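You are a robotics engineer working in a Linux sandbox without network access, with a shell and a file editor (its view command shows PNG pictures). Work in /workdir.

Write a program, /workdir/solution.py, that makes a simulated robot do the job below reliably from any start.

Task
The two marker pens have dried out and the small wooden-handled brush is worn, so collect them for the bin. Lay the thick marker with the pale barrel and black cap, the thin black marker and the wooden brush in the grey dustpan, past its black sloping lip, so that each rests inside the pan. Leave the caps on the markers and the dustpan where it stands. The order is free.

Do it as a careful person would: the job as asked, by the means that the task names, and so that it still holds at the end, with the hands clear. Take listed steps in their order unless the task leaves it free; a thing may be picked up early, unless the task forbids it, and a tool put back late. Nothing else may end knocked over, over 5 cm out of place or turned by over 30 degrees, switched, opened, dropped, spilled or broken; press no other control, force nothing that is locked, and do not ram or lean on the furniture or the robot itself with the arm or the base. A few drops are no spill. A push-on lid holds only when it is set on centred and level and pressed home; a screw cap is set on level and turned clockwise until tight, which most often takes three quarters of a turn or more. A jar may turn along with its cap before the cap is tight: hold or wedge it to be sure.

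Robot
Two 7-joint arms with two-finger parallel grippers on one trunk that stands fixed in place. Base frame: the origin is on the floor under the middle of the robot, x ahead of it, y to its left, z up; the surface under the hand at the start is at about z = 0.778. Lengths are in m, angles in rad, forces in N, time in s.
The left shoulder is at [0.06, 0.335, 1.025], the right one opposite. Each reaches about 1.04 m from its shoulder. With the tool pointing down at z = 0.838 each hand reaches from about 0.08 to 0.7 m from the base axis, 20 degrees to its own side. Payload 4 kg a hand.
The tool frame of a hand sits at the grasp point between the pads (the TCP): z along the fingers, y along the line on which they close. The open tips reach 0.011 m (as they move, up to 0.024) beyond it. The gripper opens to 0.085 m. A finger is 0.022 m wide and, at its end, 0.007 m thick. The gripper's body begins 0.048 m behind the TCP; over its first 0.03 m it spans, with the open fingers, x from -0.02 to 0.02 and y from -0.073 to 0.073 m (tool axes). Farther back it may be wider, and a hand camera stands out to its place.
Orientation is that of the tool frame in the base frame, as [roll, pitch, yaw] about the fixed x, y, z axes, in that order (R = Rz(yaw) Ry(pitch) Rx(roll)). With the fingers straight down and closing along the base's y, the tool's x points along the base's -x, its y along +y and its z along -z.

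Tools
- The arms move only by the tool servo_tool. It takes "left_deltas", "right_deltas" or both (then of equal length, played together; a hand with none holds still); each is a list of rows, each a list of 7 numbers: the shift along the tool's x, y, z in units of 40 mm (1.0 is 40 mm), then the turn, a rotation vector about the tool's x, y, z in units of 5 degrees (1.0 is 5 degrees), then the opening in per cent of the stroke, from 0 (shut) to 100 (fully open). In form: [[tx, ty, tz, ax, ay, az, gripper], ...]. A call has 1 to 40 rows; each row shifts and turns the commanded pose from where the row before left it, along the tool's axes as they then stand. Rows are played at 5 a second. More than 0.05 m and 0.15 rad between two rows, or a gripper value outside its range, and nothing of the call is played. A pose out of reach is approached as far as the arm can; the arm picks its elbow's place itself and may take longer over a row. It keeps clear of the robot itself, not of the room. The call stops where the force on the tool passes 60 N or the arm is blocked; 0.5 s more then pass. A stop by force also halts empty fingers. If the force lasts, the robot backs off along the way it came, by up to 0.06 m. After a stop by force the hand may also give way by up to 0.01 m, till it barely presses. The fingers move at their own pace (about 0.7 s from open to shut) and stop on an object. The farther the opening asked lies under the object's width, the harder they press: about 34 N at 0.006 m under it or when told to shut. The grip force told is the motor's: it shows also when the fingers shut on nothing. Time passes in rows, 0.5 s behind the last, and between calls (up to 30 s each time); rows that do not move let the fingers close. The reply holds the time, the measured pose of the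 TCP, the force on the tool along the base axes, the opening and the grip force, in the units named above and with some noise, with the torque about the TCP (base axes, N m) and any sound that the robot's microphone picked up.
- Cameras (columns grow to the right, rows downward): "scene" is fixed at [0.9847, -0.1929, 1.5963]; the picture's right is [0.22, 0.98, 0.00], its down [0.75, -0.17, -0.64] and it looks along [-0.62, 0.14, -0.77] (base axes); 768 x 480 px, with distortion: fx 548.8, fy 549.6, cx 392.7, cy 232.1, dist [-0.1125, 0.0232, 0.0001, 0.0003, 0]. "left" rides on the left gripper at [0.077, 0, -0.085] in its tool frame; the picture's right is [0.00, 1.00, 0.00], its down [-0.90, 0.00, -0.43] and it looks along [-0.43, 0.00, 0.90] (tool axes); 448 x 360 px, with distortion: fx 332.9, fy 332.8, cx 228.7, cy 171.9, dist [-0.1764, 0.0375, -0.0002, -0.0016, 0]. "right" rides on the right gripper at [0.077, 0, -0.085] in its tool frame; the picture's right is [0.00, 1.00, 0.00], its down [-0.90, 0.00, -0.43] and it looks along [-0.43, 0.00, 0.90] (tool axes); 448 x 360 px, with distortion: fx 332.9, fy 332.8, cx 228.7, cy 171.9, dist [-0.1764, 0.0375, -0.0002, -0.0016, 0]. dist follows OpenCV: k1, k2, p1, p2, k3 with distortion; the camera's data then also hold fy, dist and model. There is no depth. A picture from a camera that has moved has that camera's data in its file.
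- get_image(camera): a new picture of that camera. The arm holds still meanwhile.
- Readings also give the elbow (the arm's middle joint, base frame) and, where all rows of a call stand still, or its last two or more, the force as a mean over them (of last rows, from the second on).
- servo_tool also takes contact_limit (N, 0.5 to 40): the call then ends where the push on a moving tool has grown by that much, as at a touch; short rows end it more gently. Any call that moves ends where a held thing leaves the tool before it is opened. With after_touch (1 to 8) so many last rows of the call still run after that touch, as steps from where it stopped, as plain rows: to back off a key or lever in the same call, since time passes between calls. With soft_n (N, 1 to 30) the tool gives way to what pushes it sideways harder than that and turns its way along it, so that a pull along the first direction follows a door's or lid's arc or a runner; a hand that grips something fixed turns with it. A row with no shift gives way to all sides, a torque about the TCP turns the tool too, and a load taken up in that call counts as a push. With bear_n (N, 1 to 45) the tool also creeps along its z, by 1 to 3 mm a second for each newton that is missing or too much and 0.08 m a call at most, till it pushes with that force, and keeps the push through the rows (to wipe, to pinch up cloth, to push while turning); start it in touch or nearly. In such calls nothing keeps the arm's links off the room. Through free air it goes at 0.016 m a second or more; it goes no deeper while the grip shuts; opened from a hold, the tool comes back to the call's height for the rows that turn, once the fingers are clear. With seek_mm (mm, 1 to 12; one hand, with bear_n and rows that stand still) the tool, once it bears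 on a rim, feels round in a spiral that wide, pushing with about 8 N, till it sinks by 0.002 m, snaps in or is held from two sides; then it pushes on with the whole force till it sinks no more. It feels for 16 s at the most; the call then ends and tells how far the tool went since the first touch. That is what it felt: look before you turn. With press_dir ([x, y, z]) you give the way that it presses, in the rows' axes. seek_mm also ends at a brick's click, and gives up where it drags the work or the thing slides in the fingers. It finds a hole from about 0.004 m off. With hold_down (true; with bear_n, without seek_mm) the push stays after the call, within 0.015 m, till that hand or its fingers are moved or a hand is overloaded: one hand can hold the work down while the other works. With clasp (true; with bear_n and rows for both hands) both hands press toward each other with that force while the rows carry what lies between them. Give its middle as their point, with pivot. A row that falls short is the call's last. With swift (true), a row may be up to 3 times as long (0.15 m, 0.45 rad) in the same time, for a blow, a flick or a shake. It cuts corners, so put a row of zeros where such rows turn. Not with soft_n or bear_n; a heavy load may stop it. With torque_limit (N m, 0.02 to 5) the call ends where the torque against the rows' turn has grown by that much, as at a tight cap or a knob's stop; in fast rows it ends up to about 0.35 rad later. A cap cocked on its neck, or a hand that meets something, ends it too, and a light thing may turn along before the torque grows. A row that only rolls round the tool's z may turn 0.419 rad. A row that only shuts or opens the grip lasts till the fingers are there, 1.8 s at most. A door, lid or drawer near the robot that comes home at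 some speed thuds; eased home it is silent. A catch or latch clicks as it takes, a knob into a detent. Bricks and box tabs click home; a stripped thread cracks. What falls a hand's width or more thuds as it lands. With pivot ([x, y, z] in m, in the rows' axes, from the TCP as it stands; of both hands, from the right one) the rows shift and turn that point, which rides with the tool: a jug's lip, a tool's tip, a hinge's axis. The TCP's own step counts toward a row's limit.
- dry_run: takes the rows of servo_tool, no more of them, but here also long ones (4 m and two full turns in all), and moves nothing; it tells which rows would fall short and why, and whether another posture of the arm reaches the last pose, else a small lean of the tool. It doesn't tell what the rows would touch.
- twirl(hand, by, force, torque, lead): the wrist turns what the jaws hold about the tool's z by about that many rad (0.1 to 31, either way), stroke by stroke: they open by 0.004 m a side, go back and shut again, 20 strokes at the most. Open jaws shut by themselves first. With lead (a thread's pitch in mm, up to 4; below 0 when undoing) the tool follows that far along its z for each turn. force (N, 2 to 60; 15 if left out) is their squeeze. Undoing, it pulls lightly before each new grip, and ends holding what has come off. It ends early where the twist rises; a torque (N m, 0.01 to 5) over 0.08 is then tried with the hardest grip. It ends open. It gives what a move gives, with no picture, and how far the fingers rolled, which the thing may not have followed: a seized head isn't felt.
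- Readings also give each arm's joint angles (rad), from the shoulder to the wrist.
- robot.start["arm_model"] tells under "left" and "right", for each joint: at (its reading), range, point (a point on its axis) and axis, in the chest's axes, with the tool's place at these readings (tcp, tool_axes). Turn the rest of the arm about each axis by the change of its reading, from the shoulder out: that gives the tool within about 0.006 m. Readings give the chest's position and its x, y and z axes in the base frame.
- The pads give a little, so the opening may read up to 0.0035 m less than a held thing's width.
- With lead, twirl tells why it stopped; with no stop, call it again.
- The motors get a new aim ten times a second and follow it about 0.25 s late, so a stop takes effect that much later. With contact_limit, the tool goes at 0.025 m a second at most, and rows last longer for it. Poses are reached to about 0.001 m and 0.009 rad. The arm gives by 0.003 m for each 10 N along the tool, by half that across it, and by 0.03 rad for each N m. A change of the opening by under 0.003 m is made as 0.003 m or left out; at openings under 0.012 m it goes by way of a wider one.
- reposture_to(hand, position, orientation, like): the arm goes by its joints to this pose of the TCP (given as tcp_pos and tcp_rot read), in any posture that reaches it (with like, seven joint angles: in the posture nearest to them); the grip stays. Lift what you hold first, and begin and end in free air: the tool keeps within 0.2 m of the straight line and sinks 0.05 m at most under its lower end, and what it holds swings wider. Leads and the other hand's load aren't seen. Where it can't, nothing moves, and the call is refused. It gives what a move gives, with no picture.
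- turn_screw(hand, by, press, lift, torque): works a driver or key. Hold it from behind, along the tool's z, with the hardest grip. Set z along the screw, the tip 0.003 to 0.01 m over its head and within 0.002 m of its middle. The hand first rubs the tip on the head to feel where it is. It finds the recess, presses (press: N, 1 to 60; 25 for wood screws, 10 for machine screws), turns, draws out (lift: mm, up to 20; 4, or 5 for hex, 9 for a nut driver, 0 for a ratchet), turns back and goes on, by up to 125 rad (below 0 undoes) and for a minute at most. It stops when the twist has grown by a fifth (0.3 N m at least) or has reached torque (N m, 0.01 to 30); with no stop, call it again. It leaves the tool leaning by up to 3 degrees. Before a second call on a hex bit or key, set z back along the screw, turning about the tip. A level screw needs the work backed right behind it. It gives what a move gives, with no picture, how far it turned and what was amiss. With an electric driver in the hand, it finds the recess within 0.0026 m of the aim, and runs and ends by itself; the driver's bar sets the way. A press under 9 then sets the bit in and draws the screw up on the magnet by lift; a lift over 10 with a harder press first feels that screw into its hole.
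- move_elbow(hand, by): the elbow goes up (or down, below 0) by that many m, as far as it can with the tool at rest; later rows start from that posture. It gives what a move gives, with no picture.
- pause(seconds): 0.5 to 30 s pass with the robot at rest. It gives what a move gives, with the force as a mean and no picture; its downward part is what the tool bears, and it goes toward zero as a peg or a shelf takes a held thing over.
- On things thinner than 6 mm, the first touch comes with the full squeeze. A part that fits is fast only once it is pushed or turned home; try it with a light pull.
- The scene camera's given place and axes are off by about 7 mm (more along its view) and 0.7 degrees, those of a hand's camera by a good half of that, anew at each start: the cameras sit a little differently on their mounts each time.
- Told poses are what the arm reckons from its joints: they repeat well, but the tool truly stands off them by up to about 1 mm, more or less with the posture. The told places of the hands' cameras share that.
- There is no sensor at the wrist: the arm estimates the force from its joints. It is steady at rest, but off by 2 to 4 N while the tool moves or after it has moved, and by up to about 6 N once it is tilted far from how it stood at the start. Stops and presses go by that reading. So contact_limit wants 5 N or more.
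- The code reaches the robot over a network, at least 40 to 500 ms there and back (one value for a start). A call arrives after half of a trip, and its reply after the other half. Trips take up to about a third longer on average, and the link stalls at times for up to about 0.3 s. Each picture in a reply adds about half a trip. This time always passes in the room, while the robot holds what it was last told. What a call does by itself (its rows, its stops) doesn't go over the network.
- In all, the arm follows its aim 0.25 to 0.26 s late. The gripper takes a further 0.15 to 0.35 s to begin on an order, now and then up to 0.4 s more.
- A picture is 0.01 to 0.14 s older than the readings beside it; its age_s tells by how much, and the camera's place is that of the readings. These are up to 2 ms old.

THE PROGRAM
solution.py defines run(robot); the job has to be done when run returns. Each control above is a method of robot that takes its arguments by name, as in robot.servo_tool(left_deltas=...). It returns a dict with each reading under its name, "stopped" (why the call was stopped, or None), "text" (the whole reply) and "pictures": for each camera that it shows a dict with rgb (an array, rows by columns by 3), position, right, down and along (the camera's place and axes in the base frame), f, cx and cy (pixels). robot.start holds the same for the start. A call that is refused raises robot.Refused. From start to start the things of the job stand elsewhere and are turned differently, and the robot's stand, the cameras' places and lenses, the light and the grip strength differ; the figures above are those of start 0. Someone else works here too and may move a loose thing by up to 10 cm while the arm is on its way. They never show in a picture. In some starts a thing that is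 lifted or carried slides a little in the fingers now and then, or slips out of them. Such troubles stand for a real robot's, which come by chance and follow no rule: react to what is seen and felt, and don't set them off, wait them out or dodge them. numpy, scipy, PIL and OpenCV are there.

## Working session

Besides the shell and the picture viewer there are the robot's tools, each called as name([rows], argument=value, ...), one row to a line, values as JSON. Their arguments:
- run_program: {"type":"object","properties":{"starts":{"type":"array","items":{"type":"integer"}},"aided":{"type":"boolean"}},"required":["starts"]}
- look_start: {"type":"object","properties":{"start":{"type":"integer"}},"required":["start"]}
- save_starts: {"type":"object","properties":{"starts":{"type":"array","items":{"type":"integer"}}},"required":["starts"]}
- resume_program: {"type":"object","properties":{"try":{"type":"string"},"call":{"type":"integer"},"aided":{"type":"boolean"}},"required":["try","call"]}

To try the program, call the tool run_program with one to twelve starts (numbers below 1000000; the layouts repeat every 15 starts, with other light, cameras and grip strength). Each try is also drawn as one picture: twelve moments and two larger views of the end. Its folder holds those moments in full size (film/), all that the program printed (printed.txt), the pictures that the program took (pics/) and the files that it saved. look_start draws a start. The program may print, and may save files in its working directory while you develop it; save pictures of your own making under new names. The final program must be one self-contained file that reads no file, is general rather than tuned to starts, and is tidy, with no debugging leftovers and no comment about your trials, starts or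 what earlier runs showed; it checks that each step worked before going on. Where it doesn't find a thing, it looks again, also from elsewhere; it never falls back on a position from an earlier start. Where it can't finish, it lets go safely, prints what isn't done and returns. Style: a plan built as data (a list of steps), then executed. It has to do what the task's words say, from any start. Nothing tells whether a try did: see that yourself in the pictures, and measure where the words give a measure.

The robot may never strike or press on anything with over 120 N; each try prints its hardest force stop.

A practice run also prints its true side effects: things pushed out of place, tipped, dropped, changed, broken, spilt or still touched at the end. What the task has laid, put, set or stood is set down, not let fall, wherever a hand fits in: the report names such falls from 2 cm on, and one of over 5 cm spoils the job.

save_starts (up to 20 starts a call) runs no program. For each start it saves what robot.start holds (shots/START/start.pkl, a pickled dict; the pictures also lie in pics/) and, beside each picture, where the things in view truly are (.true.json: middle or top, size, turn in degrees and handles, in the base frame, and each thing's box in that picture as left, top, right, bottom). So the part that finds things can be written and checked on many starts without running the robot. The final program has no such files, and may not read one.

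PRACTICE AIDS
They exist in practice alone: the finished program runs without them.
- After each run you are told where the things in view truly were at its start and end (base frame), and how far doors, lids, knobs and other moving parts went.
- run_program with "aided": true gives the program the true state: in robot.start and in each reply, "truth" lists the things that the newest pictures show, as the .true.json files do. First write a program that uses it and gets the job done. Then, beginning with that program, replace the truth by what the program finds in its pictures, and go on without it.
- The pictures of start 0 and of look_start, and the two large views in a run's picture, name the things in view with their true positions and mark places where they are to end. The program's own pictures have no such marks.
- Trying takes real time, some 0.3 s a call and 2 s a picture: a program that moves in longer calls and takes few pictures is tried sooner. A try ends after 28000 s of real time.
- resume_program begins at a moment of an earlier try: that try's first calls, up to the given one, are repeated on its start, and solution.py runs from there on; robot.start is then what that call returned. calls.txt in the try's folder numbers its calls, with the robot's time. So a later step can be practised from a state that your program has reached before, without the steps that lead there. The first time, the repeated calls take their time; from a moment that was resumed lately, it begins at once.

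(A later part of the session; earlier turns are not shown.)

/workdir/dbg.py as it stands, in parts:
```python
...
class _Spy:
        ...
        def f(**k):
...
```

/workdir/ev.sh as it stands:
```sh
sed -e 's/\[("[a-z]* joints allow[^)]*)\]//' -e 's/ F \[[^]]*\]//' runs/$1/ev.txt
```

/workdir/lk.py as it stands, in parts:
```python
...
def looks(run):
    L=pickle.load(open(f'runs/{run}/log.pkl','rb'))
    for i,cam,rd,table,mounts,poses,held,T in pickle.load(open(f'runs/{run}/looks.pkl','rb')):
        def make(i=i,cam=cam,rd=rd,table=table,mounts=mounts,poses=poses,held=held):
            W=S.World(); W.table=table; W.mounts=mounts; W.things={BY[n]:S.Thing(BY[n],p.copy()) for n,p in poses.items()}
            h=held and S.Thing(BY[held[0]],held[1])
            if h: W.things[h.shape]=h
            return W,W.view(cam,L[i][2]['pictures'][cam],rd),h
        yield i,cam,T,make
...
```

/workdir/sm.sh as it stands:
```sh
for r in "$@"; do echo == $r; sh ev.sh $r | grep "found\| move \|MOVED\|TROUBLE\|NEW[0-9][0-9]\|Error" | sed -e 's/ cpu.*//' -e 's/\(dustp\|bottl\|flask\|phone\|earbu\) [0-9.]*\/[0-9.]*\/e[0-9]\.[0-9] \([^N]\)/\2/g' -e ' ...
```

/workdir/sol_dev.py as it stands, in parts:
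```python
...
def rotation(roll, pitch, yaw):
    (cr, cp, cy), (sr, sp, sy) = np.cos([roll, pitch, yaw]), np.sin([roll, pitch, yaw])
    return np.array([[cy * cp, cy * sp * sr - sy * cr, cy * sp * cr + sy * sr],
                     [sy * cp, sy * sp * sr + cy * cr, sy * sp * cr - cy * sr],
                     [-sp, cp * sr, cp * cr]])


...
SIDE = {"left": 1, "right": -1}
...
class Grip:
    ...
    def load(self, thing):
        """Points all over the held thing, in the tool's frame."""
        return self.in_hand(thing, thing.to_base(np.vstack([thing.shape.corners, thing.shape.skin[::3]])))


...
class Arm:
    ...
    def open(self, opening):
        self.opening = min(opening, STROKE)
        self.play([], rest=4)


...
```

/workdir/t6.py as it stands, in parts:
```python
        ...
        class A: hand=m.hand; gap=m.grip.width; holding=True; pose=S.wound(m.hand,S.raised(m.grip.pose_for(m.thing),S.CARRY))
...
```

```bash
cd /workdir && sh sm.sh 012_start105 012_start107 012_start109; sh ev.sh 012_start103 | grep -v "look\|held" | tail -60 | head -40 | cut -c1-220
```

```text
== 012_start105
  13.8   found dustp/e6.1 bottl/e2.6 flask/e2.9 phone/e2.6 earbu/e2.1 brush/e1.4 thin /e2.4 thick/e2.5 table 0.7840 0.787
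  43.6   move right places_in_pan along -0.005 w 0.0133 [180.  12.   4.] clear [6.0, 22.0]
  91.9   move left places_in_pan along 0.046 w 0.0120 [ 0. 24. -4.] clear [2.0, 10.0]
 141.9    look scene #62 LOST:flask brush 0.99/1.0/e2.7 thin  1.00/1.0/e226.1 NEW226 thick 0.92/1.0/e6.4 NEW6
 158.9    MOVED brush [ 0.399  0.02   0.801 -1.763  0.   ] [ 0.336  0.011  0.801 -1.606  0.   ]
 158.9    MOVED brush [ 0.336  0.011  0.801 -1.606  0.   ] [ 0.324  0.009  0.801 -1.588  0.   ]
 158.9    MOVED brush [ 0.324  0.009  0.801 -1.588  0.   ] [ 0.297  0.005  0.801 -1.553  0.   ]
 158.9   move left places_in_pan along 0.018 w 0.0314 [ 0. 12.  0.] clear [30.0, 20.0]
 158.9   TROUBLE grip the brush is not seen where it was
 188.7   found dustp/e5.1 bottl/e1.8 flask/e2.3 phone/e2.0 earbu/e1.2 brush/e2.7 thick/e5.8 thin /e5.9 table 0.7864 0.787
 213.0   move right places_in_pan along 0.06 w 0.0314 [0. 0. 0.] clear [18.000000000000004, 30.0]
== 012_start107
  20.6   found dustp/e2.7 bottl/e0.5 flask/e0.6 phone/e0.7 earbu/e0.3 brush/e1.2 thin /e2.3 thick/e2.0 table 0.7758 0.778
  43.5   move left places_in_pan along -0.005 w 0.0133 [0. 0. 0.] clear [6.0, 24.0]
  84.0   move left places_in_pan along -0.058 w 0.0087 [ 0. -6. -4.] clear [30.0, 12.0]
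 135.0   move left places_in_pan along 0.018 w 0.0314 [180.  12.   0.] clear [16.0, 30.0]
 152.8   TROUBLE carry stopped in row 9 (left hand): the held thing left the tool; the commanded pose is now the measured one
 178.2   found dustp/e1.5 bottl/e0.7 flask/e0.8 phone/e0.5 earbu/e0.6 brush/e1.2 thin /e1.9 thick/e1.8 table 0.7779 0.778
 202.9   move left places_in_pan along 0.005 w 0.0270 [180.   0.   0.] clear [12.0, 26.000000000000004]
 220.0   TROUBLE carry stopped in row 7 (left hand): the held thing left the tool; the commanded pose is now the measured one
 245.0   found dustp/e1.4 bottl/e1.2 flask/e0.5 phone/e0.6 earbu/e1.0 brush/e3.0 thin /e2.3 thick/e2.4 table 0.7778 0.778
 268.5   move left places_in_pan along 0.018 w 0.0270 [0. 0. 0.] clear [30.0, 30.0]
== 012_start109
  16.9   found dustp/e2.5 bottl/e0.1 flask/e0.6 phone/e1.2 earbu/e0.7 brush/e1.5 thin /e2.9 thick/e1.3 table 0.7841 0.785
  40.6   move left places_in_pan along -0.005 w 0.0133 [ 0. -6.  0.] clear [6.0, 24.0]
  89.9   move left places_in_pan along -0.048 w 0.0088 [  0. -12.  -4.] clear [24.0, 14.0]
 117.4   TROUBLE carry stopped in row 7 (left hand): the held thing left the tool; the commanded pose is now the measured one
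 146.8   found dustp/e1.0 bottl/e0.9 flask/e0.5 phone/e1.0 earbu/e0.8 brush/e0.8 thin /e3.8 thick/e1.6 table 0.7851 0.785
 170.5   move left places_in_pan along 0.034 w 0.0120 [ 0. 12.  0.] clear [30.0, 24.0]
 241.8   move right places_in_pan along 0.018 w 0.0314 [0. 0. 0.] clear [30.0, 30.0]
 268.4   TROUBLE carry stopped in row 14 (right hand): the held thing left the tool; the commanded pose is now the measured one
 296.3   found dustp/e0.7 bottl/e0.6 flask/e0.1 phone/e1.1 earbu/e1.0 brush/e1.4 thin /e1.8 thick/e1.3 table 0.7850 0.785
 334.1   move right places_in_pan along 0.018 w 0.0314 [180.   0.   0.] clear [30.0, 24.0]
  90.8      servo l 22 [0.6908, 0.1544, 0.7983] g 0.0215 0.3 q [0.6, 1.5, 1.9, 0.5, -1.7, 1.9, 0.6] stopped in row 21 (left hand): the force on the tool changed by as much as was asked; the commanded  
  91.9      servo l 2 [0.6909, 0.1544, 0.7991] g 0.0215 0.1 q [0.6, 1.5, 1.9, 0.5, -1.7, 1.9, 0.6]  
  93.7      servo l 4 [0.6909, 0.1543, 0.7993] g 0.01 41.4 q [0.6, 1.5, 1.9, 0.5, -1.6, 1.9, 0.6]  
  93.7   table (np.float64(0.7715565468009382), 0.0007)
  93.7 LIFT thin marker call 44
  95.8      servo l 7 [0.6909, 0.1547, 0.8311] g 0.01 41.6 q [0.6, 1.5, 1.9, 0.5, -1.6, 1.9, 0.6]  
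  95.8 CARRY thin marker call 45
 100.2      servo l 16 [0.5365, -0.037, 0.8339] g 0.01 41.2 q [1.3, 1.3, 1.6, 1.2, -1.2, 1.6, 1.7]  
 104.3      servo l 15 [0.3493, -0.2112, 0.835] g 0.01 41.8 q [1.8, 1.2, 1.4, 1.4, -1.2, 1.3, 2.8]  
 104.3 SET_DOWN thin marker call 50
 110.8      servo l 29 [0.3494, -0.211, 0.803] g 0.01 41.6 q [1.7, 1.3, 1.4, 1.4, -1.2, 1.2, 2.8] stopped in row 25 (left hand): the force on the tool changed by as much as was asked; the commanded  
 112.7      servo l 4 [0.3494, -0.2109, 0.8029] g 0.0163 0.1 q [1.8, 1.3, 1.4, 1.4, -1.2, 1.2, 2.8]  
 114.9      servo l 8 [0.3494, -0.211, 0.8677] g 0.0163 0.0 q [1.8, 1.2, 1.5, 1.4, -1.1, 1.3, 2.7]  
 114.9 CONFIRM thin marker call 53
 114.9   lies [ 0.013 -0.002  0.01 ] -90.0
 114.9 REACH brush call 54
 117.1      servo l 37 [0.3498, -0.207, 0.8961] g 0.0163 0.0 q [1.8, 1.2, 1.5, 1.3, -1.1, 1.4, 2.7]  [('left hand out of reach, approached as far as the arm can', "row 2 (row 2: the arm would meet the robot's body; short
 118.0      servo l 21 [0.3501, -0.2069, 0.896] g 0.0163 0.0 q [1.8, 1.2, 1.5, 1.3, -1.1, 1.4, 2.7]  [('left hand out of reach, approached as far as the arm can', "row 1 (row 1: the arm would meet the robot's body; short
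 118.0   TROUBLE reach the left arm fell short
 118.0 FREE_HAND call 56
 119.2      servo l 37 [0.3498, -0.1998, 0.9219] g 0.0163 0.0 q [1.8, 1.1, 1.6, 1.3, -1.1, 1.5, 2.7]  [('left hand out of reach, approached as far as the arm can', "row 2 (row 2: the arm would meet the robot's body; shor
 120.0      servo l 20 [0.3499, -0.1998, 0.9219] g 0.0163 0.1 q [1.8, 1.1, 1.6, 1.3, -1.1, 1.5, 2.7]  [('left hand out of reach, approached as far as the arm can', "row 1 (row 1: the arm would meet the robot's body; shor
 120.0   TROUBLE free_hand the left arm fell short
 120.0 FREE_HAND call 58
 121.0      servo l 35 [0.3499, -0.1998, 0.9218] g 0.0163 0.1 q [1.8, 1.1, 1.6, 1.3, -1.1, 1.5, 2.7]  [('left hand out of reach, approached as far as the arm can', "row 1 (row 1: the arm would meet the robot's body; shor
 121.9      servo l 20 [0.3499, -0.1998, 0.9218] g 0.0163 0.1 q [1.8, 1.1, 1.6, 1.3, -1.1, 1.5, 2.7]  [('left hand out of reach, approached as far as the arm can', "row 1 (row 1: the arm would meet the robot's body; shor
 121.9   TROUBLE free_hand the left arm fell short
 121.9 FREE_HAND call 60
 122.9      servo l 35 [0.3499, -0.1998, 0.9218] g 0.0163 0.0 q [1.8, 1.1, 1.6, 1.3, -1.1, 1.5, 2.7]  [('left hand out of reach, approached as far as the arm can', "row 1 (row 1: the arm would meet the robot's body; shor
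 123.8      servo l 20 [0.3499, -0.1998, 0.9218] g 0.0163 0.0 q [1.8, 1.1, 1.6, 1.3, -1.1, 1.5, 2.7]  [('left hand out of reach, approached as far as the arm can', "row 1 (row 1: the arm would meet the robot's body; shor
 123.8   TROUBLE free_hand the left arm fell short
 123.8 FREE_HAND call 62
 124.8      servo l 35 [0.3499, -0.1998, 0.9218] g 0.0163 0.0 q [1.8, 1.1, 1.6, 1.3, -1.1, 1.5, 2.7]  [('left hand out of reach, approached as far as the arm can', "row 1 (row 1: the arm would meet the robot's body; shor
 125.7      servo l 20 [0.3499, -0.1998, 0.9218] g 0.0163 0.1 q [1.8, 1.1, 1.6, 1.3, -1.1, 1.5, 2.7]  [('left hand out of reach, approached as far as the arm can', "row 1 (row 1: the arm would meet the robot's body; shor
 125.7   TROUBLE free_hand the left arm fell short
 125.7 FREE_HAND call 64
 126.7      servo l 35 [0.3499, -0.1998, 0.9218] g 0.0163 0.0 q [1.8, 1.1, 1.6, 1.3, -1.1, 1.5, 2.7]  [('left hand out of reach, approached as far as the arm can', "row 1 (row 1: the arm would meet the robot's body; shor
 127.5      servo l 20 [0.3499, -0.1998, 0.9218] g 0.0163 0.1 q [1.8, 1.1, 1.6, 1.3, -1.1, 1.5, 2.7]  [('left hand out of reach, approached as far as the arm can', "row 1 (row 1: the arm would meet the robot's body; shor
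 127.5   TROUBLE free_hand the left arm fell short
 127.5 FREE_HAND call 66
```

```bash
cd /workdir && python - <<'E' 2>&1 | cut -c1-420
import pickle,numpy as np
L=pickle.load(open('runs/012_start103/log.pkl','rb'))
for i,(n,k,r) in enumerate(L[:57]):
    if 'left_deltas' in k or k.get('hand')=='left':
        print(i,n[:5],len(k.get('left_deltas',[])),np.round(r['left_tcp_pos'],2),np.round(r['left_joint angles'],1),np.round(r['left_elbow'],2),[r[q] for q in r if 'out of reach' in q] or '')
print([q for q in L[54][2]])
print(L[54][2]['text'][:1500])
print(L[0][2]['arm_model']['left'])
E
```

```text
1 servo 7 [0.47 0.3  1.16] [-0.4  0.2 -0.6  1.3  0.2  1.6  2.5] [0.15 0.37 1.43] 
2 servo 3 [0.47 0.3  1.16] [-0.4  0.2 -0.6  1.3  0.2  1.6  2.5] [0.15 0.37 1.43] 
7 servo 13 [0.44 0.12 1.12] [ 0.   0.5 -0.7  1.1  0.2  1.7  2.3] [0.25 0.33 1.4 ] 
9 servo 16 [0.59 0.13 1.09] [ 0.2  0.7 -0.4  0.8  0.2  1.7  1.3] [0.32 0.28 1.35] 
12 servo 4 [0.59 0.13 1.09] [ 0.2  0.7 -0.4  0.8  0.2  1.7  1.3] [0.32 0.28 1.35] 
13 servo 15 [0.65 0.1  0.84] [ 0.3  1.  -0.3  1.   0.2  1.2  1. ] [0.4  0.25 1.26] 
16 servo 4 [0.65 0.11 0.82] [ 0.2  1.  -0.3  1.   0.2  1.2  1. ] [0.4  0.25 1.26] 
18 servo 2 [0.65 0.11 0.82] [ 0.2  1.  -0.3  1.   0.2  1.1  1. ] [0.4  0.25 1.26] 
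19 servo 21 [0.65 0.11 0.8 ] [ 0.2  1.  -0.3  1.   0.3  1.1  0.9] [0.41 0.25 1.25] 
20 servo 2 [0.65 0.11 0.8 ] [ 0.2  1.  -0.3  1.   0.3  1.1  0.9] [0.41 0.25 1.25] 
21 servo 4 [0.65 0.11 0.8 ] [ 0.2  1.  -0.3  1.   0.3  1.1  0.9] [0.41 0.25 1.25] 
22 servo 7 [0.65 0.11 0.83] [ 0.2  1.  -0.3  1.   0.2  1.2  0.9] [0.4  0.25 1.26] 
23 servo 13 [ 0.49 -0.07  0.84] [ 0.7  0.9 -0.1  1.2  0.1  1.1 -0.2] [0.3  0.13 1.3 ] 
25 servo 11 [ 0.41 -0.24  0.83] [ 1.1  1.1  0.1  0.8 -0.1  1.3 -1. ] [0.25 0.01 1.23] 
28 servo 29 [ 0.41 -0.25  0.8 ] [ 1.1  1.1  0.1  0.8 -0.1  1.2 -1. ] [0.25 0.01 1.21] 
29 servo 4 [ 0.41 -0.25  0.8 ] [ 1.1  1.1  0.1  0.8 -0.1  1.2 -1. ] [0.25 0.01 1.21] 
30 servo 8 [ 0.41 -0.24  0.87] [ 1.1  1.   0.1  0.7 -0.1  1.4 -1. ] [0.24 0.02 1.24] 
32 servo 4 [ 0.41 -0.24  0.87] [ 1.1  1.   0.1  0.7 -0.1  1.4 -1. ] [0.24 0.02 1.24] 
33 servo 14 [ 0.55 -0.04  0.9 ] [ 0.7  0.8  0.1  1.  -0.1  1.3 -0.6] [0.31 0.14 1.31] 
35 servo 16 [0.69 0.16 0.85] [ 0.5  1.4  1.9  0.4 -1.7  2.   0.6] [0.43 0.13 1.07] 
38 servo 4 [0.69 0.16 0.82] [ 0.5  1.5  1.9  0.5 -1.7  2.   0.6] [0.43 0.12 1.06] 
40 servo 2 [0.69 0.16 0.82] [ 0.6  1.5  1.9  0.5 -1.7  2.   0.6] [0.42 0.12 1.06] 
41 servo 22 [0.69 0.15 0.8 ] [ 0.6  1.5  1.9  0.5 -1.7  1.9  0.6] [0.42 0.12 1.04] 
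42 servo 2 [0.69 0.15 0.8 ] [ 0.6  1.5  1.9  0.5 -1.7  1.9  0.6] [0.42 0.12 1.04] 
43 servo 4 [0.69 0.15 0.8 ] [ 0.6  1.5  1.9  0.5 -1.6  1.9  0.6] [0.42 0.12 1.04] 
44 servo 7 [0.69 0.15 0.83] [ 0.6  1.5  1.9  0.5 -1.6  1.9  0.6] [0.42 0.12 1.06] 
45 servo 16 [ 0.54 -0.04  0.83] [ 1.3  1.3  1.6  1.2 -1.2  1.6  1.7] [ 0.19 -0.06  1.12] 
47 servo 15 [ 0.35 -0.21  0.84] [ 1.8  1.2  1.4  1.4 -1.2  1.3  2.8] [-0.   -0.06  1.16] 
50 servo 29 [ 0.35 -0.21  0.8 ] [ 1.7  1.3  1.4  1.4 -1.2  1.2  2.8] [-0.   -0.07  1.15] 
51 servo 4 [ 0.35 -0.21  0.8 ] [ 1.8  1.3  1.4  1.4 -1.2  1.2  2.8] [-0.   -0.07  1.14] 
52 servo 8 [ 0.35 -0.21  0.87] [ 1.8  1.2  1.5  1.4 -1.1  1.3  2.7] [-0.   -0.06  1.18] 
54 servo 37 [ 0.35 -0.21  0.9 ] [ 1.8  1.2  1.5  1.3 -1.1  1.4  2.7] [-0.   -0.05  1.19] ["row 2 (row 2: the arm would meet the robot's body; short by 0.014 m and 0.0 rad)"]
55 servo 21 [ 0.35 -0.21  0.9 ] [ 1.8  1.2  1.5  1.3 -1.1  1.4  2.7] [-0.   -0.05  1.19] ["row 1 (row 1: the arm would meet the robot's body; short by 0.029 m and 0.017 rad)"]
56 servo 37 [ 0.35 -0.2   0.92] [ 1.8  1.1  1.6  1.3 -1.1  1.5  2.7] [ 0.   -0.05  1.2 ] ["row 2 (row 2: the arm would meet the robot's body; short by 0.016 m and 0.017 rad)"]
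['stopped', 'text', 'time_s', 'left_tcp_pos', 'left_tcp_rot', 'left_force', 'left_moment', 'left_grip_width', 'left_grasp_force', 'left_joint angles', 'left_elbow', 'left hand out of reach, approached as far as the arm can', 'right_tcp_pos', 'right_tcp_rot', 'right_force', 'right_moment', 'right_grip_width', 'right_grasp_force', 'right_joint angles', 'right_elbow', "left joints allow a turn about the tool's z of", 'c
time_s: 117.1
left_tcp_pos: [0.3498, -0.207, 0.8961]
left_tcp_rot: [-3.072, 0.215, 3.126]
left_force: [1.1, 0.8, -0.1]
left_moment: [-0.22, 0.21, -0.01]
left_grip_width: 0.0163
left_grasp_force: 0.0
left_joint angles: [1.758, 1.157, 1.522, 1.337, -1.138, 1.396, 2.742]
left_elbow: [-0.001, -0.0531, 1.1881]
left hand out of reach, approached as far as the arm can: row 2 (row 2: the arm would meet the robot's body; short by 0.014 m and 0.0 rad)
right_tcp_pos: [0.3604, -0.6196, 1.1496]
right_tcp_rot: [-3.14, 0.002, 1.402]
right_force: [-0.4, -1.4, 0.3]
right_moment: [0.06, -0.05, -0.22]
right_grip_width: 0.0851
right_grasp_force: 0.0
right_joint angles: [-0.773, 0.251, -0.007, 1.236, 0.003, 1.656, 2.168]
right_elbow: [0.1309, -0.407, 1.432]
left joints allow a turn about the tool's z of: [0.0, -0.175]
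chest position: [0.0, 0.0001, 1.0248]
chest axes: [[1.0, 0.0, 0.0], [0.0, 1.0, 0.0], [0.0, 0.0, 1.0]]
{'at': [-0.40963, 0.30543, -0.70494, 1.52315, 0.20106, 1.38597, 2.83215], 'range': [[-3.05433, 3.05433], [-2.19911, 2.19911], [-3.05433, 3.05433], [0.03491, 2.53073], [-3.05433, 3.05433], [-2.04204, 2.04204], [-3.05433, 3.05433]], 'point': [[0.06, 0.33, -0.1284], [0.0579, 0.3349, 0.0], [0.1134, 0.366, 0.2006], [0.1697, 0.3851, 0.4025], [0.3632, 0.3168, 0.3656], [0.4623, 0.2849, 0.3461], [0.4624, 0.285, 0.1787]], 'axi
```

View /workdir/runs/012_start103/film.png

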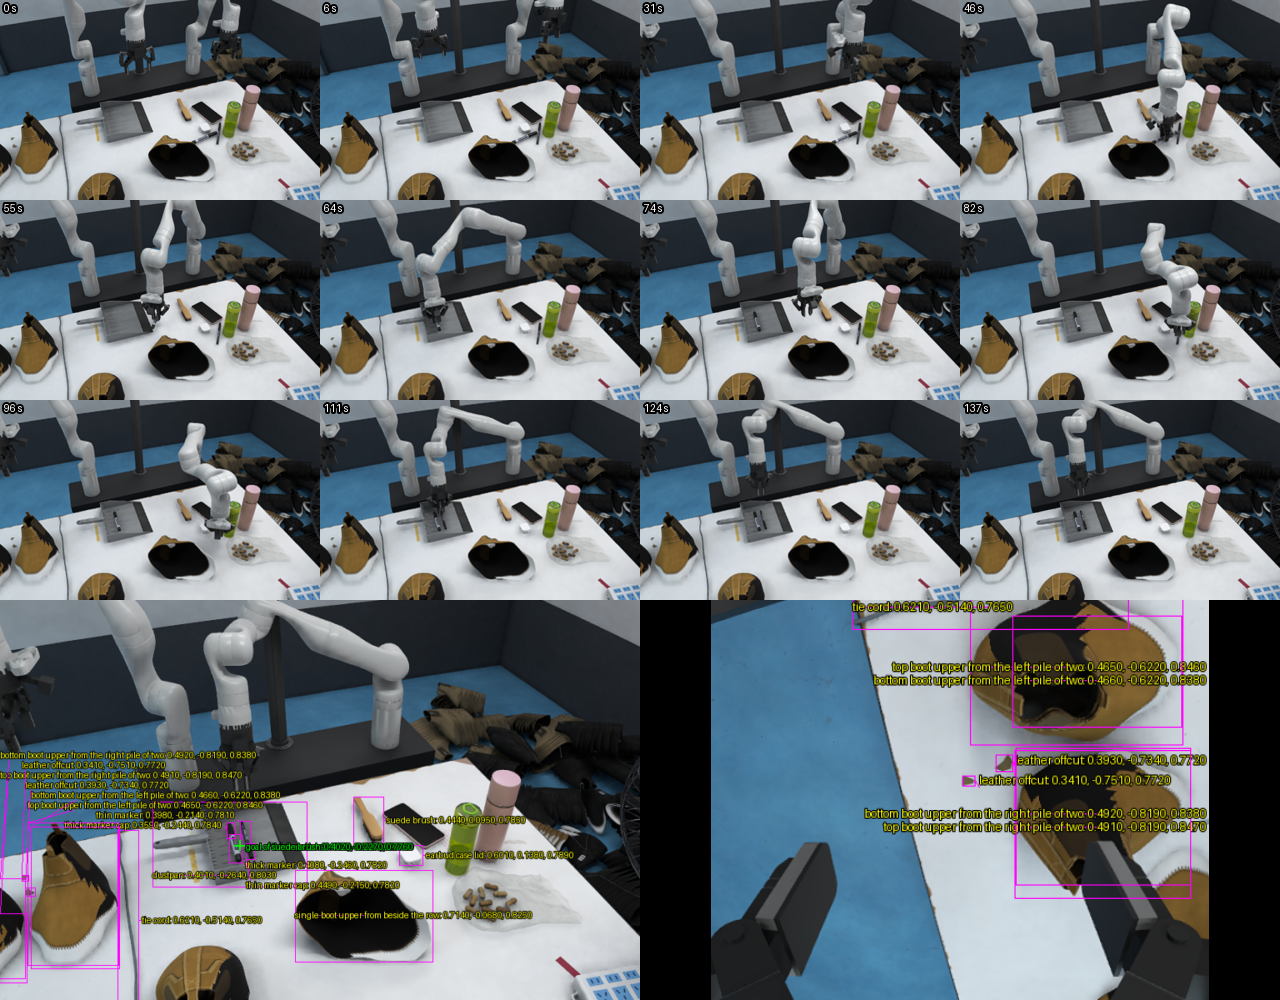

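```bash
cd /workdir && cat > t13.py <<'E'
import pickle,numpy as np,glob,sol_dev as S
from scipy.spatial.transform import Rotation as R
def geo(hand,p,A):
    d=p-S.WRIST_LENGTH*A[:,2]-[.06,S.SIDE[hand]*.335,1.025]; L=np.linalg.norm(d); u=d/L; n=S.UP-u*u[2]; n/=np.linalg.norm(n)
    b=np.arccos(np.clip((L*L+S.FOREARM**2-S.UPPER_ARM**2)/(2*L*S.FOREARM),-1,1)); f=u*np.cos(b)-n*np.sin(b)
    return L,np.arccos(f@A[:,2]),u,n
def swivel(hand,r):
    L,b,u,n=geo(hand,np.array(r[hand+'_tcp_pos']),S.rotation(*r[hand+'_tcp_rot'])); e=np.array(r[hand+'_elbow'])-[.06,S.SIDE[hand]*.335,1.025]
    return np.degrees(np.arctan2(e@np.cross(n,u),e@n))
for run in sorted(glob.glob('runs/01[12]*')):
    L=pickle.load(open(run+'/log.pkl','rb')); rd=dict(L[0][2]); mx=0
    for i,(n,k,r) in enumerate(L):
        for h in S.SIDE:
            if h+'_deltas' in k:
                p=np.array(rd[h+'_tcp_pos']);A=S.rotation(*rd[h+'_tcp_rot']); G=[]
                for row in k[h+'_deltas']:
                    p=p+A@np.array(row[:3])*.04; A=A@R.from_rotvec(np.array(row[3:6])*5,degrees=True).as_matrix(); G.append(geo(h,p,A)[:2])
                G=np.array(G); a,b=swivel(h,rd),swivel(h,r); mx=max(mx,abs(b))
                if abs(a-b)>25 or G[:,1].max()>1.9 or G[:,0].max()>.718 and len(G)>8: print(run[5:],i,h,'swivel %.0f %.0f'%(a,b),'maxL %.3f maxbend %.2f'%tuple(G.max(0)),'end %.3f %.2f'%tuple(G[-1]),np.round(r[h+'_joint angles'],1))
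        if n!='get_image': rd.update(r)
    print(run,'max swivel %.0f'%mx)
E
python t13.py 2>&1 | cut -c1-200
```

```text
011_start102 44 left swivel 9 9 maxL 0.727 maxbend 1.78 end 0.708 1.53 [ 0.4  1.1 -0.1  0.6  0.3  1.5  0.2]
011_start102 63 left swivel 38 -1 maxL 0.698 maxbend 1.38 end 0.474 1.38 [-0.4 -0.  -0.2  1.7  0.   1.4  2.1]
runs/011_start102 max swivel 38
011_start105 77 right swivel -22 -54 maxL 0.590 maxbend 1.79 end 0.590 1.79 [-0.5  0.6 -1.5  1.3  0.5  1.9  2.1]
011_start105 105 right swivel -20 -56 maxL 0.590 maxbend 1.79 end 0.590 1.79 [-0.5  0.6 -1.6  1.3  0.5  1.9  2.1]
011_start105 133 right swivel -15 -57 maxL 0.590 maxbend 1.79 end 0.590 1.79 [-0.5  0.7 -1.6  1.3  0.5  1.9  2. ]
011_start105 160 right swivel -19 -48 maxL 0.590 maxbend 1.79 end 0.590 1.79 [-0.5  0.6 -1.5  1.3  0.4  1.9  2.1]
011_start105 187 right swivel -16 -51 maxL 0.590 maxbend 1.79 end 0.590 1.79 [-0.5  0.6 -1.5  1.3  0.4  1.9  2.1]
runs/011_start105 max swivel 58
011_start106 57 left swivel 7 12 maxL 0.721 maxbend 1.88 end 0.721 1.88 [ 0.7  1.3 -0.2  0.5  0.1  1.9 -0. ]
011_start106 59 left swivel 12 12 maxL 0.722 maxbend 1.89 end 0.677 1.49 [ 1.   1.1 -0.2  0.8  0.5  1.5  0.8]
runs/011_start106 max swivel 37
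011_start107 47 right swivel -28 1 maxL 0.643 maxbend 1.62 end 0.510 1.32 [-0.8 -0.  -0.4  1.6 -0.2  1.3  0.6]
011_start107 83 left swivel -25 -60 maxL 0.681 maxbend 1.77 end 0.681 1.76 [ 1.2  0.8  1.3  0.8 -0.6  1.8 -1.3]
011_start107 86 left swivel -60 -27 maxL 0.682 maxbend 1.77 end 0.600 1.65 [-0.1  0.4  1.1  1.3 -0.3  1.7  2.5]
011_start107 97 left swivel -46 -112 maxL 0.741 maxbend 2.03 end 0.723 1.72 [ 0.5  1.4  2.   0.4 -1.7  2.   0.6]
011_start107 107 left swivel -104 -72 maxL 0.713 maxbend 1.64 end 0.637 1.38 [ 1.   1.2  1.4  1.1 -1.1  1.8  0.2]
011_start107 116 left swivel -68 -17 maxL 0.651 maxbend 1.61 end 0.593 1.61 [ 0.8  0.2  0.9  1.3 -0.2  1.6  2.8]
011_start107 139 left swivel -61 -18 maxL 0.593 maxbend 1.62 end 0.593 1.61 [ 0.8  0.2  0.9  1.3 -0.2  1.6  2.8]
011_start107 196 left swivel -26 -59 maxL 0.681 maxbend 1.77 end 0.681 1.76 [ 1.2  0.8  1.3  0.8 -0.6  1.8 -1.3]
011_start107 199 left swivel -59 -27 maxL 0.681 maxbend 1.77 end 0.600 1.65 [-0.1  0.4  1.1  1.2 -0.3  1.7  2.5]
runs/011_start107 max swivel 112
011_start108 63 left swivel 28 24 maxL 0.725 maxbend 1.75 end 0.706 1.52 [ 0.3  1.1 -0.4  0.6  0.5  1.5  0.1]
runs/011_start108 max swivel 51
runs/011_start109 max swivel 47
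011_start112 27 left swivel 16 2 maxL 0.721 maxbend 1.51 end 0.713 1.40 [ 1.   1.2  0.   0.5  0.2  1.4 -1. ]
011_start112 35 left swivel 3 2 maxL 0.721 maxbend 1.51 end 0.576 0.80 [ 0.6  0.7 -0.   1.4  0.3  0.8 -0.5]
011_start112 47 left swivel 16 -16 maxL 0.487 maxbend 0.47 end 0.487 0.47 [ 1.1  0.7  0.5  1.7  0.1  0.3 -0.5]
011_start112 56 left swivel -29 20 maxL 0.688 maxbend 1.47 end 0.515 1.47 [ 1.3 -0.2  1.5  1.6  0.2  1.5  1.4]
runs/011_start112 max swivel 41
011_start113 50 left swivel 3 -6 maxL 0.737 maxbend 1.92 end 0.717 1.57 [0.2 1.2 0.2 0.4 0.  1.6 0.4]
runs/011_start113 max swivel 43
012_start103 35 left swivel -2 -110 maxL 0.740 maxbend 2.03 end 0.722 1.70 [ 0.5  1.4  1.9  0.4 -1.7  2.   0.6]
runs/012_start103 max swivel 110
runs/012_start105 max swivel 40
runs/012_start107 max swivel 48
012_start109 75 left swivel 24 9 maxL 0.721 maxbend 1.38 end 0.696 1.32 [ 1.2  1.1 -0.1  0.7  0.3  1.3 -1.4]
runs/012_start109 max swivel 47
012_start110 36 left swivel -4 -20 maxL 0.728 maxbend 1.83 end 0.719 1.70 [ 0.3  1.2  0.4  0.5 -0.2  1.7  0.4]
012_start110 46 left swivel -19 -23 maxL 0.718 maxbend 1.69 end 0.683 1.54 [ 0.6  1.   0.5  0.8 -0.5  1.6 -0.8]
012_start110 48 left swivel -23 -25 maxL 0.721 maxbend 1.68 end 0.616 1.06 [ 1.   0.9  0.6  1.2 -0.7  1.2 -1.7]
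runs/012_start110 max swivel 25
012_start111 35 left swivel 15 5 maxL 0.719 maxbend 1.55 end 0.710 1.44 [ 0.2  1.2 -0.   0.5  0.1  1.5  0.3]
runs/012_start111 max swivel 30
```

```bash
cd /workdir && cat > t14.py <<'E'
import sys
src=open('t13.py').read(); exec(src[:src.index('for run in')])
run,i=sys.argv[1],int(sys.argv[2])
L=pickle.load(open(f'runs/{run}/log.pkl','rb')); rd=dict(L[0][2])
for n,k,r in L[:i]:
    if n!='get_image': rd.update(r)
k=L[i][1]; h='left' if 'left_deltas' in k else 'right'
p=np.array(rd[h+'_tcp_pos']);A=S.rotation(*rd[h+'_tcp_rot'])
for row in k[h+'_deltas']:
    p=p+A@np.array(row[:3])*.04; A=A@R.from_rotvec(np.array(row[3:6])*5,degrees=True).as_matrix()
    print(np.round(p,3),R.from_matrix(A@S.rotation(0,np.pi,0)).as_euler('ZXY',degrees=True).round(),np.round(geo(h,p,A)[:2],3))
E
python t14.py 012_start103 35; cat t6.py
```

```text
[ 0.549 -0.019  0.902] [179.  -0.  -0.] [0.632 1.244]
[ 0.549 -0.001  0.902] [179.  -0.  -0.] [0.623 1.219]
[0.566 0.016 0.902] [179.  -0.  -0.] [0.628 1.232]
[0.584 0.034 0.902] [174.  -1.  -2.] [0.643 1.305]
[0.602 0.051 0.902] [169.  -1.  -4.] [0.659 1.384]
[0.619 0.069 0.902] [164.  -2.  -5.] [0.675 1.469]
[0.637 0.086 0.902] [159.  -2.  -7.] [0.692 1.561]
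[0.655 0.103 0.912] [155.  -3.  -9.] [0.711 1.693]
[0.664 0.112 0.921] [155.  -3.  -9.] [0.718 1.749]
[0.673 0.121 0.93 ] [155.  -3.  -9.] [0.725 1.818]
[0.673 0.138 0.93 ] [150.  -3. -10.] [0.725 1.836]
[0.69  0.156 0.93 ] [145.  -4. -12.] [0.74  2.034]
[0.69  0.156 0.903] [145.  -4. -12.] [0.733 1.905]
[0.69  0.156 0.876] [145.  -4. -12.] [0.727 1.788]
[0.69  0.156 0.849] [145.  -4. -12.] [0.722 1.704]
[0.69  0.156 0.849] [145.  -4. -12.] [0.722 1.704]
from sv import *
from multiprocessing import Pool
import os
def world(run):
    f=f'v/w_{run}.pkl'
    if not os.path.exists(f):
        W,V,T=do(next(surveys(run))); pickle.dump((W.table,{q.name:t.pose for q,t in W.things.items()},W.clutter,W.bare,W.inland),open(f,'wb'))
    W=S.World(); W.table,P,W.clutter,W.bare,W.inland=pickle.load(open(f,'rb')); W.things={BY[n]:S.Thing(BY[n],p) for n,p in P.items()}; return W
def one(run):
    cv2.setNumThreads(1); W=world(run); R=S.Room(W); H=R.roofs[0].reshape(R.size)
    inl=cv2.resize(W.inland.T,H.shape[::-1]); im=np.where(H>0,200-np.clip((H-W.table)*2000,0,200),np.where(inl>0,255,120)).astype('u1'); im=cv2.cvtColor(im,cv2.COLOR_GRAY2BGR); o=run
    px=lambda p:tuple(int(v) for v in ((p[:2]-S.AREA[0])/.002)[::-1])
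    for q,col in zip(S.WANTED,((0,0,255),(255,0,0),(0,160,0))):
        t0=time.process_time(); m=S.choose_move(W.things[q],W,[]); _,pl=S.best_place(m.hand,m.grip,m.thing,m.places(m.thing,W),S.Room(W,q)); t1=time.process_time()
        class A: hand=m.hand; gap=m.grip.width; holding=True; pose=S.wound(m.hand,S.raised(m.grip.pose_for(m.thing),S.CARRY))
        class J: arm=A; move=m; world=W
        way=S.Job.way_to(J,S.raised(m.grip.pose_for(pl),S.CARRY)); C=[m.grip.carried(m.thing,p) for p in way]; z=np.array([c.pose[2]-c.rest_height-W.table for c in C]); ov=[W.floor_under(c.position)>W.table for c in C]
        o+=' | %s %s n%d h%.0f/%.0f t%.1f+%.1f'%(m.hand[0],m.places.__name__[-3:],len(way),1000*z.max(),1000*z[ov].max(),t1-t0,time.process_time()-t1)
        for a,b in zip(C,C[1:]): cv2.line(im,px(a.position),px(b.position),col,2)
        for c in C[::3]: cv2.line(im,*[px(p) for p in c.to_base([[-.07,0,0],[.07,0,0]])],col,1)
        W.things[q]=pl
    im=im[10:330,60:530].copy(); cv2.putText(im,run,(0,15),0,.5,(0,0,0)); return o,cv2.resize(im,None,fx=.8,fy=.8,interpolation=cv2.INTER_AREA)
if __name__=='__main__':
    R=Pool(2).map(one,'011_start105 011_start106 011_start107 011_start108 011_start109 009_start110 009_start111 011_start112 011_start113 011_start102 009_start103 009_start104'.split(),1)
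    for r in R: print(r[0])
    cv2.imwrite('v/a.png',np.vstack([np.hstack([r[1] for r in R[i:i+4]]) for i in range(0,12,4)]))
```

```bash
cd /workdir && sh ev.sh 012_start105 | grep -v held | awk '$1>125 && $1<160' | cut -c1-230; cat lk.py
```

```text
 132.6      servo l 40 [0.3796, 0.3863, 1.1322] g 0.0191 0.1 q [0.4, 0.0, 0.6, 1.6, -0.0, 1.6, 1.6]  
 135.9      servo l 14 [0.3636, 0.6186, 1.1511] g 0.0191 0.2 q [-0.1, 0.3, 0.9, 1.2, -0.2, 1.7, 2.4]  
 136.9      servo l 2 [0.36, 0.6196, 1.1508] g 0.0191 0.0 q [-0.1, 0.3, 0.9, 1.3, -0.2, 1.7, 2.4]  
 138.6      servo r 4 [0.359, -0.621, 1.1479] g 0.0435 0.1 q [-1.4, 0.4, -1.0, 1.2, 0.3, 1.7, 1.9]  
 141.9      servo r 13 [0.3583, -0.4077, 1.0139] g 0.0435 0.0 q [-1.3, 0.2, -1.1, 1.9, 0.1, 1.2, 1.5]  
 141.9    look scene #62 dustp 0.88/1.0/e6.4 bottl 0.83/1.0/e4.8 LOST:flask phone 1.00/1.0/e1.9 earbu 0.95/1.0/e0.5 brush 0.99/1.0/e2.7 thin  1.00/1.0/e226.1 NEW226 thick 0.92/1.0/e6.4 NEW6 cpu 0.5
 146.7      servo r 13 [0.3605, -0.6199, 1.1508] g 0.0435 0.0 q [-1.4, 0.4, -1.0, 1.2, 0.3, 1.7, 1.9]  
 148.6      servo l 4 [0.3599, 0.6195, 1.1496] g 0.0432 0.2 q [-0.2, 0.3, 0.9, 1.3, -0.2, 1.7, 2.4]  
 152.0      servo l 13 [0.3605, 0.4057, 1.0481] g 0.0432 0.1 q [0.5, -0.1, 0.7, 1.9, 0.0, 1.2, 0.6]  
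 152.0    look scene #66 dustp 0.89/1.0/e6.4 bottl 0.83/1.0/e5.0 LOST:flask phone 1.00/1.0/e2.1 earbu 0.95/1.0/e0.6 brush 1.00/1.0/e2.6 thin  1.00/1.0/e223.6 thick 0.92/1.0/e6.5 cpu 0.1
 155.3      servo l 13 [0.393, 0.1921, 0.9859] g 0.0432 0.0 q [0.8, 0.1, 0.4, 1.9, 0.0, 1.0, -0.7]  
 155.3    look scene #68 dustp 0.89/1.0/e6.6 bottl 0.80/1.0/e5.1 LOST:flask phone 1.00/1.0/e2.1 earbu 0.99/1.0/e0.6 brush 1.00/1.0/e2.7 thin  1.00/1.0/e223.7 thick 0.93/1.0/e6.7 cpu 0.1
 158.9      servo l 14 [0.3928, -0.0036, 0.8636] g 0.0432 0.0 q [1.2, 0.7, 0.5, 1.6, -0.1, 1.1, -2.1]  
 158.9    MOVED brush [ 0.399  0.02   0.801 -1.763  0.   ] [ 0.336  0.011  0.801 -1.606  0.   ]
 158.9    MOVED brush [ 0.336  0.011  0.801 -1.606  0.   ] [ 0.324  0.009  0.801 -1.588  0.   ]
 158.9    look scene #70 dustp 0.90/1.0/e6.7 bottl 0.81/1.0/e5.1 LOST:flask phone 1.00/1.0/e2.2 earbu 0.98/1.0/e0.8 LOST:brush thin  1.00/1.0/e223.8 thick 0.92/1.0/e6.9 cpu 0.9
 158.9    MOVED brush [ 0.324  0.009  0.801 -1.588  0.   ] [ 0.297  0.005  0.801 -1.553  0.   ]
 158.9    look left #71 LOST:brush cpu 0.3
 158.9   move left places_in_pan along 0.018 w 0.0314 [ 0. 12.  0.] clear [30.0, 20.0]
 158.9 GRIP brush call 72
 158.9   TROUBLE grip the brush is not seen where it was
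 158.9 FREE_HAND call 72
from dev import *; import sol_dev as S, sys
BY={q.name:q for q in sum(S.LOOKALIKES,())}
def looks(run):
    L=pickle.load(open(f'runs/{run}/log.pkl','rb'))
    for i,cam,rd,table,mounts,poses,held,T in pickle.load(open(f'runs/{run}/looks.pkl','rb')):
        def make(i=i,cam=cam,rd=rd,table=table,mounts=mounts,poses=poses,held=held):
            W=S.World(); W.table=table; W.mounts=mounts; W.things={BY[n]:S.Thing(BY[n],p.copy()) for n,p in poses.items()}
            h=held and S.Thing(BY[held[0]],held[1])
            if h: W.things[h.shape]=h
            return W,W.view(cam,L[i][2]['pictures'][cam],rd),h
        yield i,cam,T,make
if __name__=='__main__':
    ims=[]
    for a in sys.argv[1:]:
        run,ks=a.split(':'); ks=list(map(int,ks.split(',')))
        for i,cam,T,make in looks(run):
            if i in ks:
                W,V,h=make(); ss=[S.sight(V,t,W.others(q),S.LYING,(7,4,2.5)) for q,t in W.things.items()]
                print(run,i,[(s.thing.shape.name[:5],round(float(s.score),2),round(float(s.edges.visible),1),round(float(S.stripe_match(s)),2),round(1000*float(s.thing.offset_from(W.things[s.thing.shape])))) for s in ss if s.edges.visible>.2])
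                im=show(V,ss,488/V.frame.shape[1]*1.3); ims.append(np.pad(im,((0,530-im.shape[0]),(0,640-im.shape[1]),(0,0))))
    while len(ims)%2: ims.append(ims[0]*0)
    cv2.imwrite('v/a.png',np.vstack([np.hstack(ims[i:i+2]) for i in range(0,len(ims),2)]))
```

```bash
cd /workdir && sed -i 's/round(float(S.stripe_match(s)),2)/round(float(s.likeness),2)/' lk.py && python lk.py 012_start105:62,66,70,71 2>&1 | tail | cut -c1-400
```

```text
012_start105 62 [('dustp', 0.88, 1.0, 1.0, 1), ('bottl', 0.84, 1.0, 1.0, 3), ('flask', 0.55, 0.7, 1.0, 4), ('phone', 1.0, 1.0, 1.0, 0), ('earbu', 0.95, 1.0, 1.0, 1), ('brush', 0.99, 1.0, 1.0, 0), ('thin ', 1.0, 1.0, 0.75, 8), ('thick', 0.92, 1.0, 1.0, 6)]
012_start105 66 [('dustp', 0.89, 1.0, 1.0, 1), ('bottl', 0.83, 1.0, 1.0, 3), ('flask', 0.54, 0.7, 1.0, 4), ('phone', 1.0, 1.0, 1.0, 0), ('earbu', 0.95, 1.0, 1.0, 1), ('brush', 0.99, 1.0, 1.0, 0), ('thin ', 1.0, 1.0, 0.93, 1), ('thick', 0.92, 1.0, 1.0, 1)]
012_start105 70 [('dustp', 0.9, 1.0, 1.0, 1), ('bottl', 0.81, 1.0, 1.0, 3), ('flask', 0.53, 0.7, 1.0, 4), ('phone', 1.0, 1.0, 1.0, 0), ('earbu', 0.97, 1.0, 1.0, 1), ('brush', 0.0, 0.8, 0.0, 0), ('thin ', 1.0, 1.0, 0.89, 1), ('thick', 0.92, 1.0, 1.0, 1)]
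012_start105 71 [('brush', 0.0, 0.9, 0.0, 0)]
```

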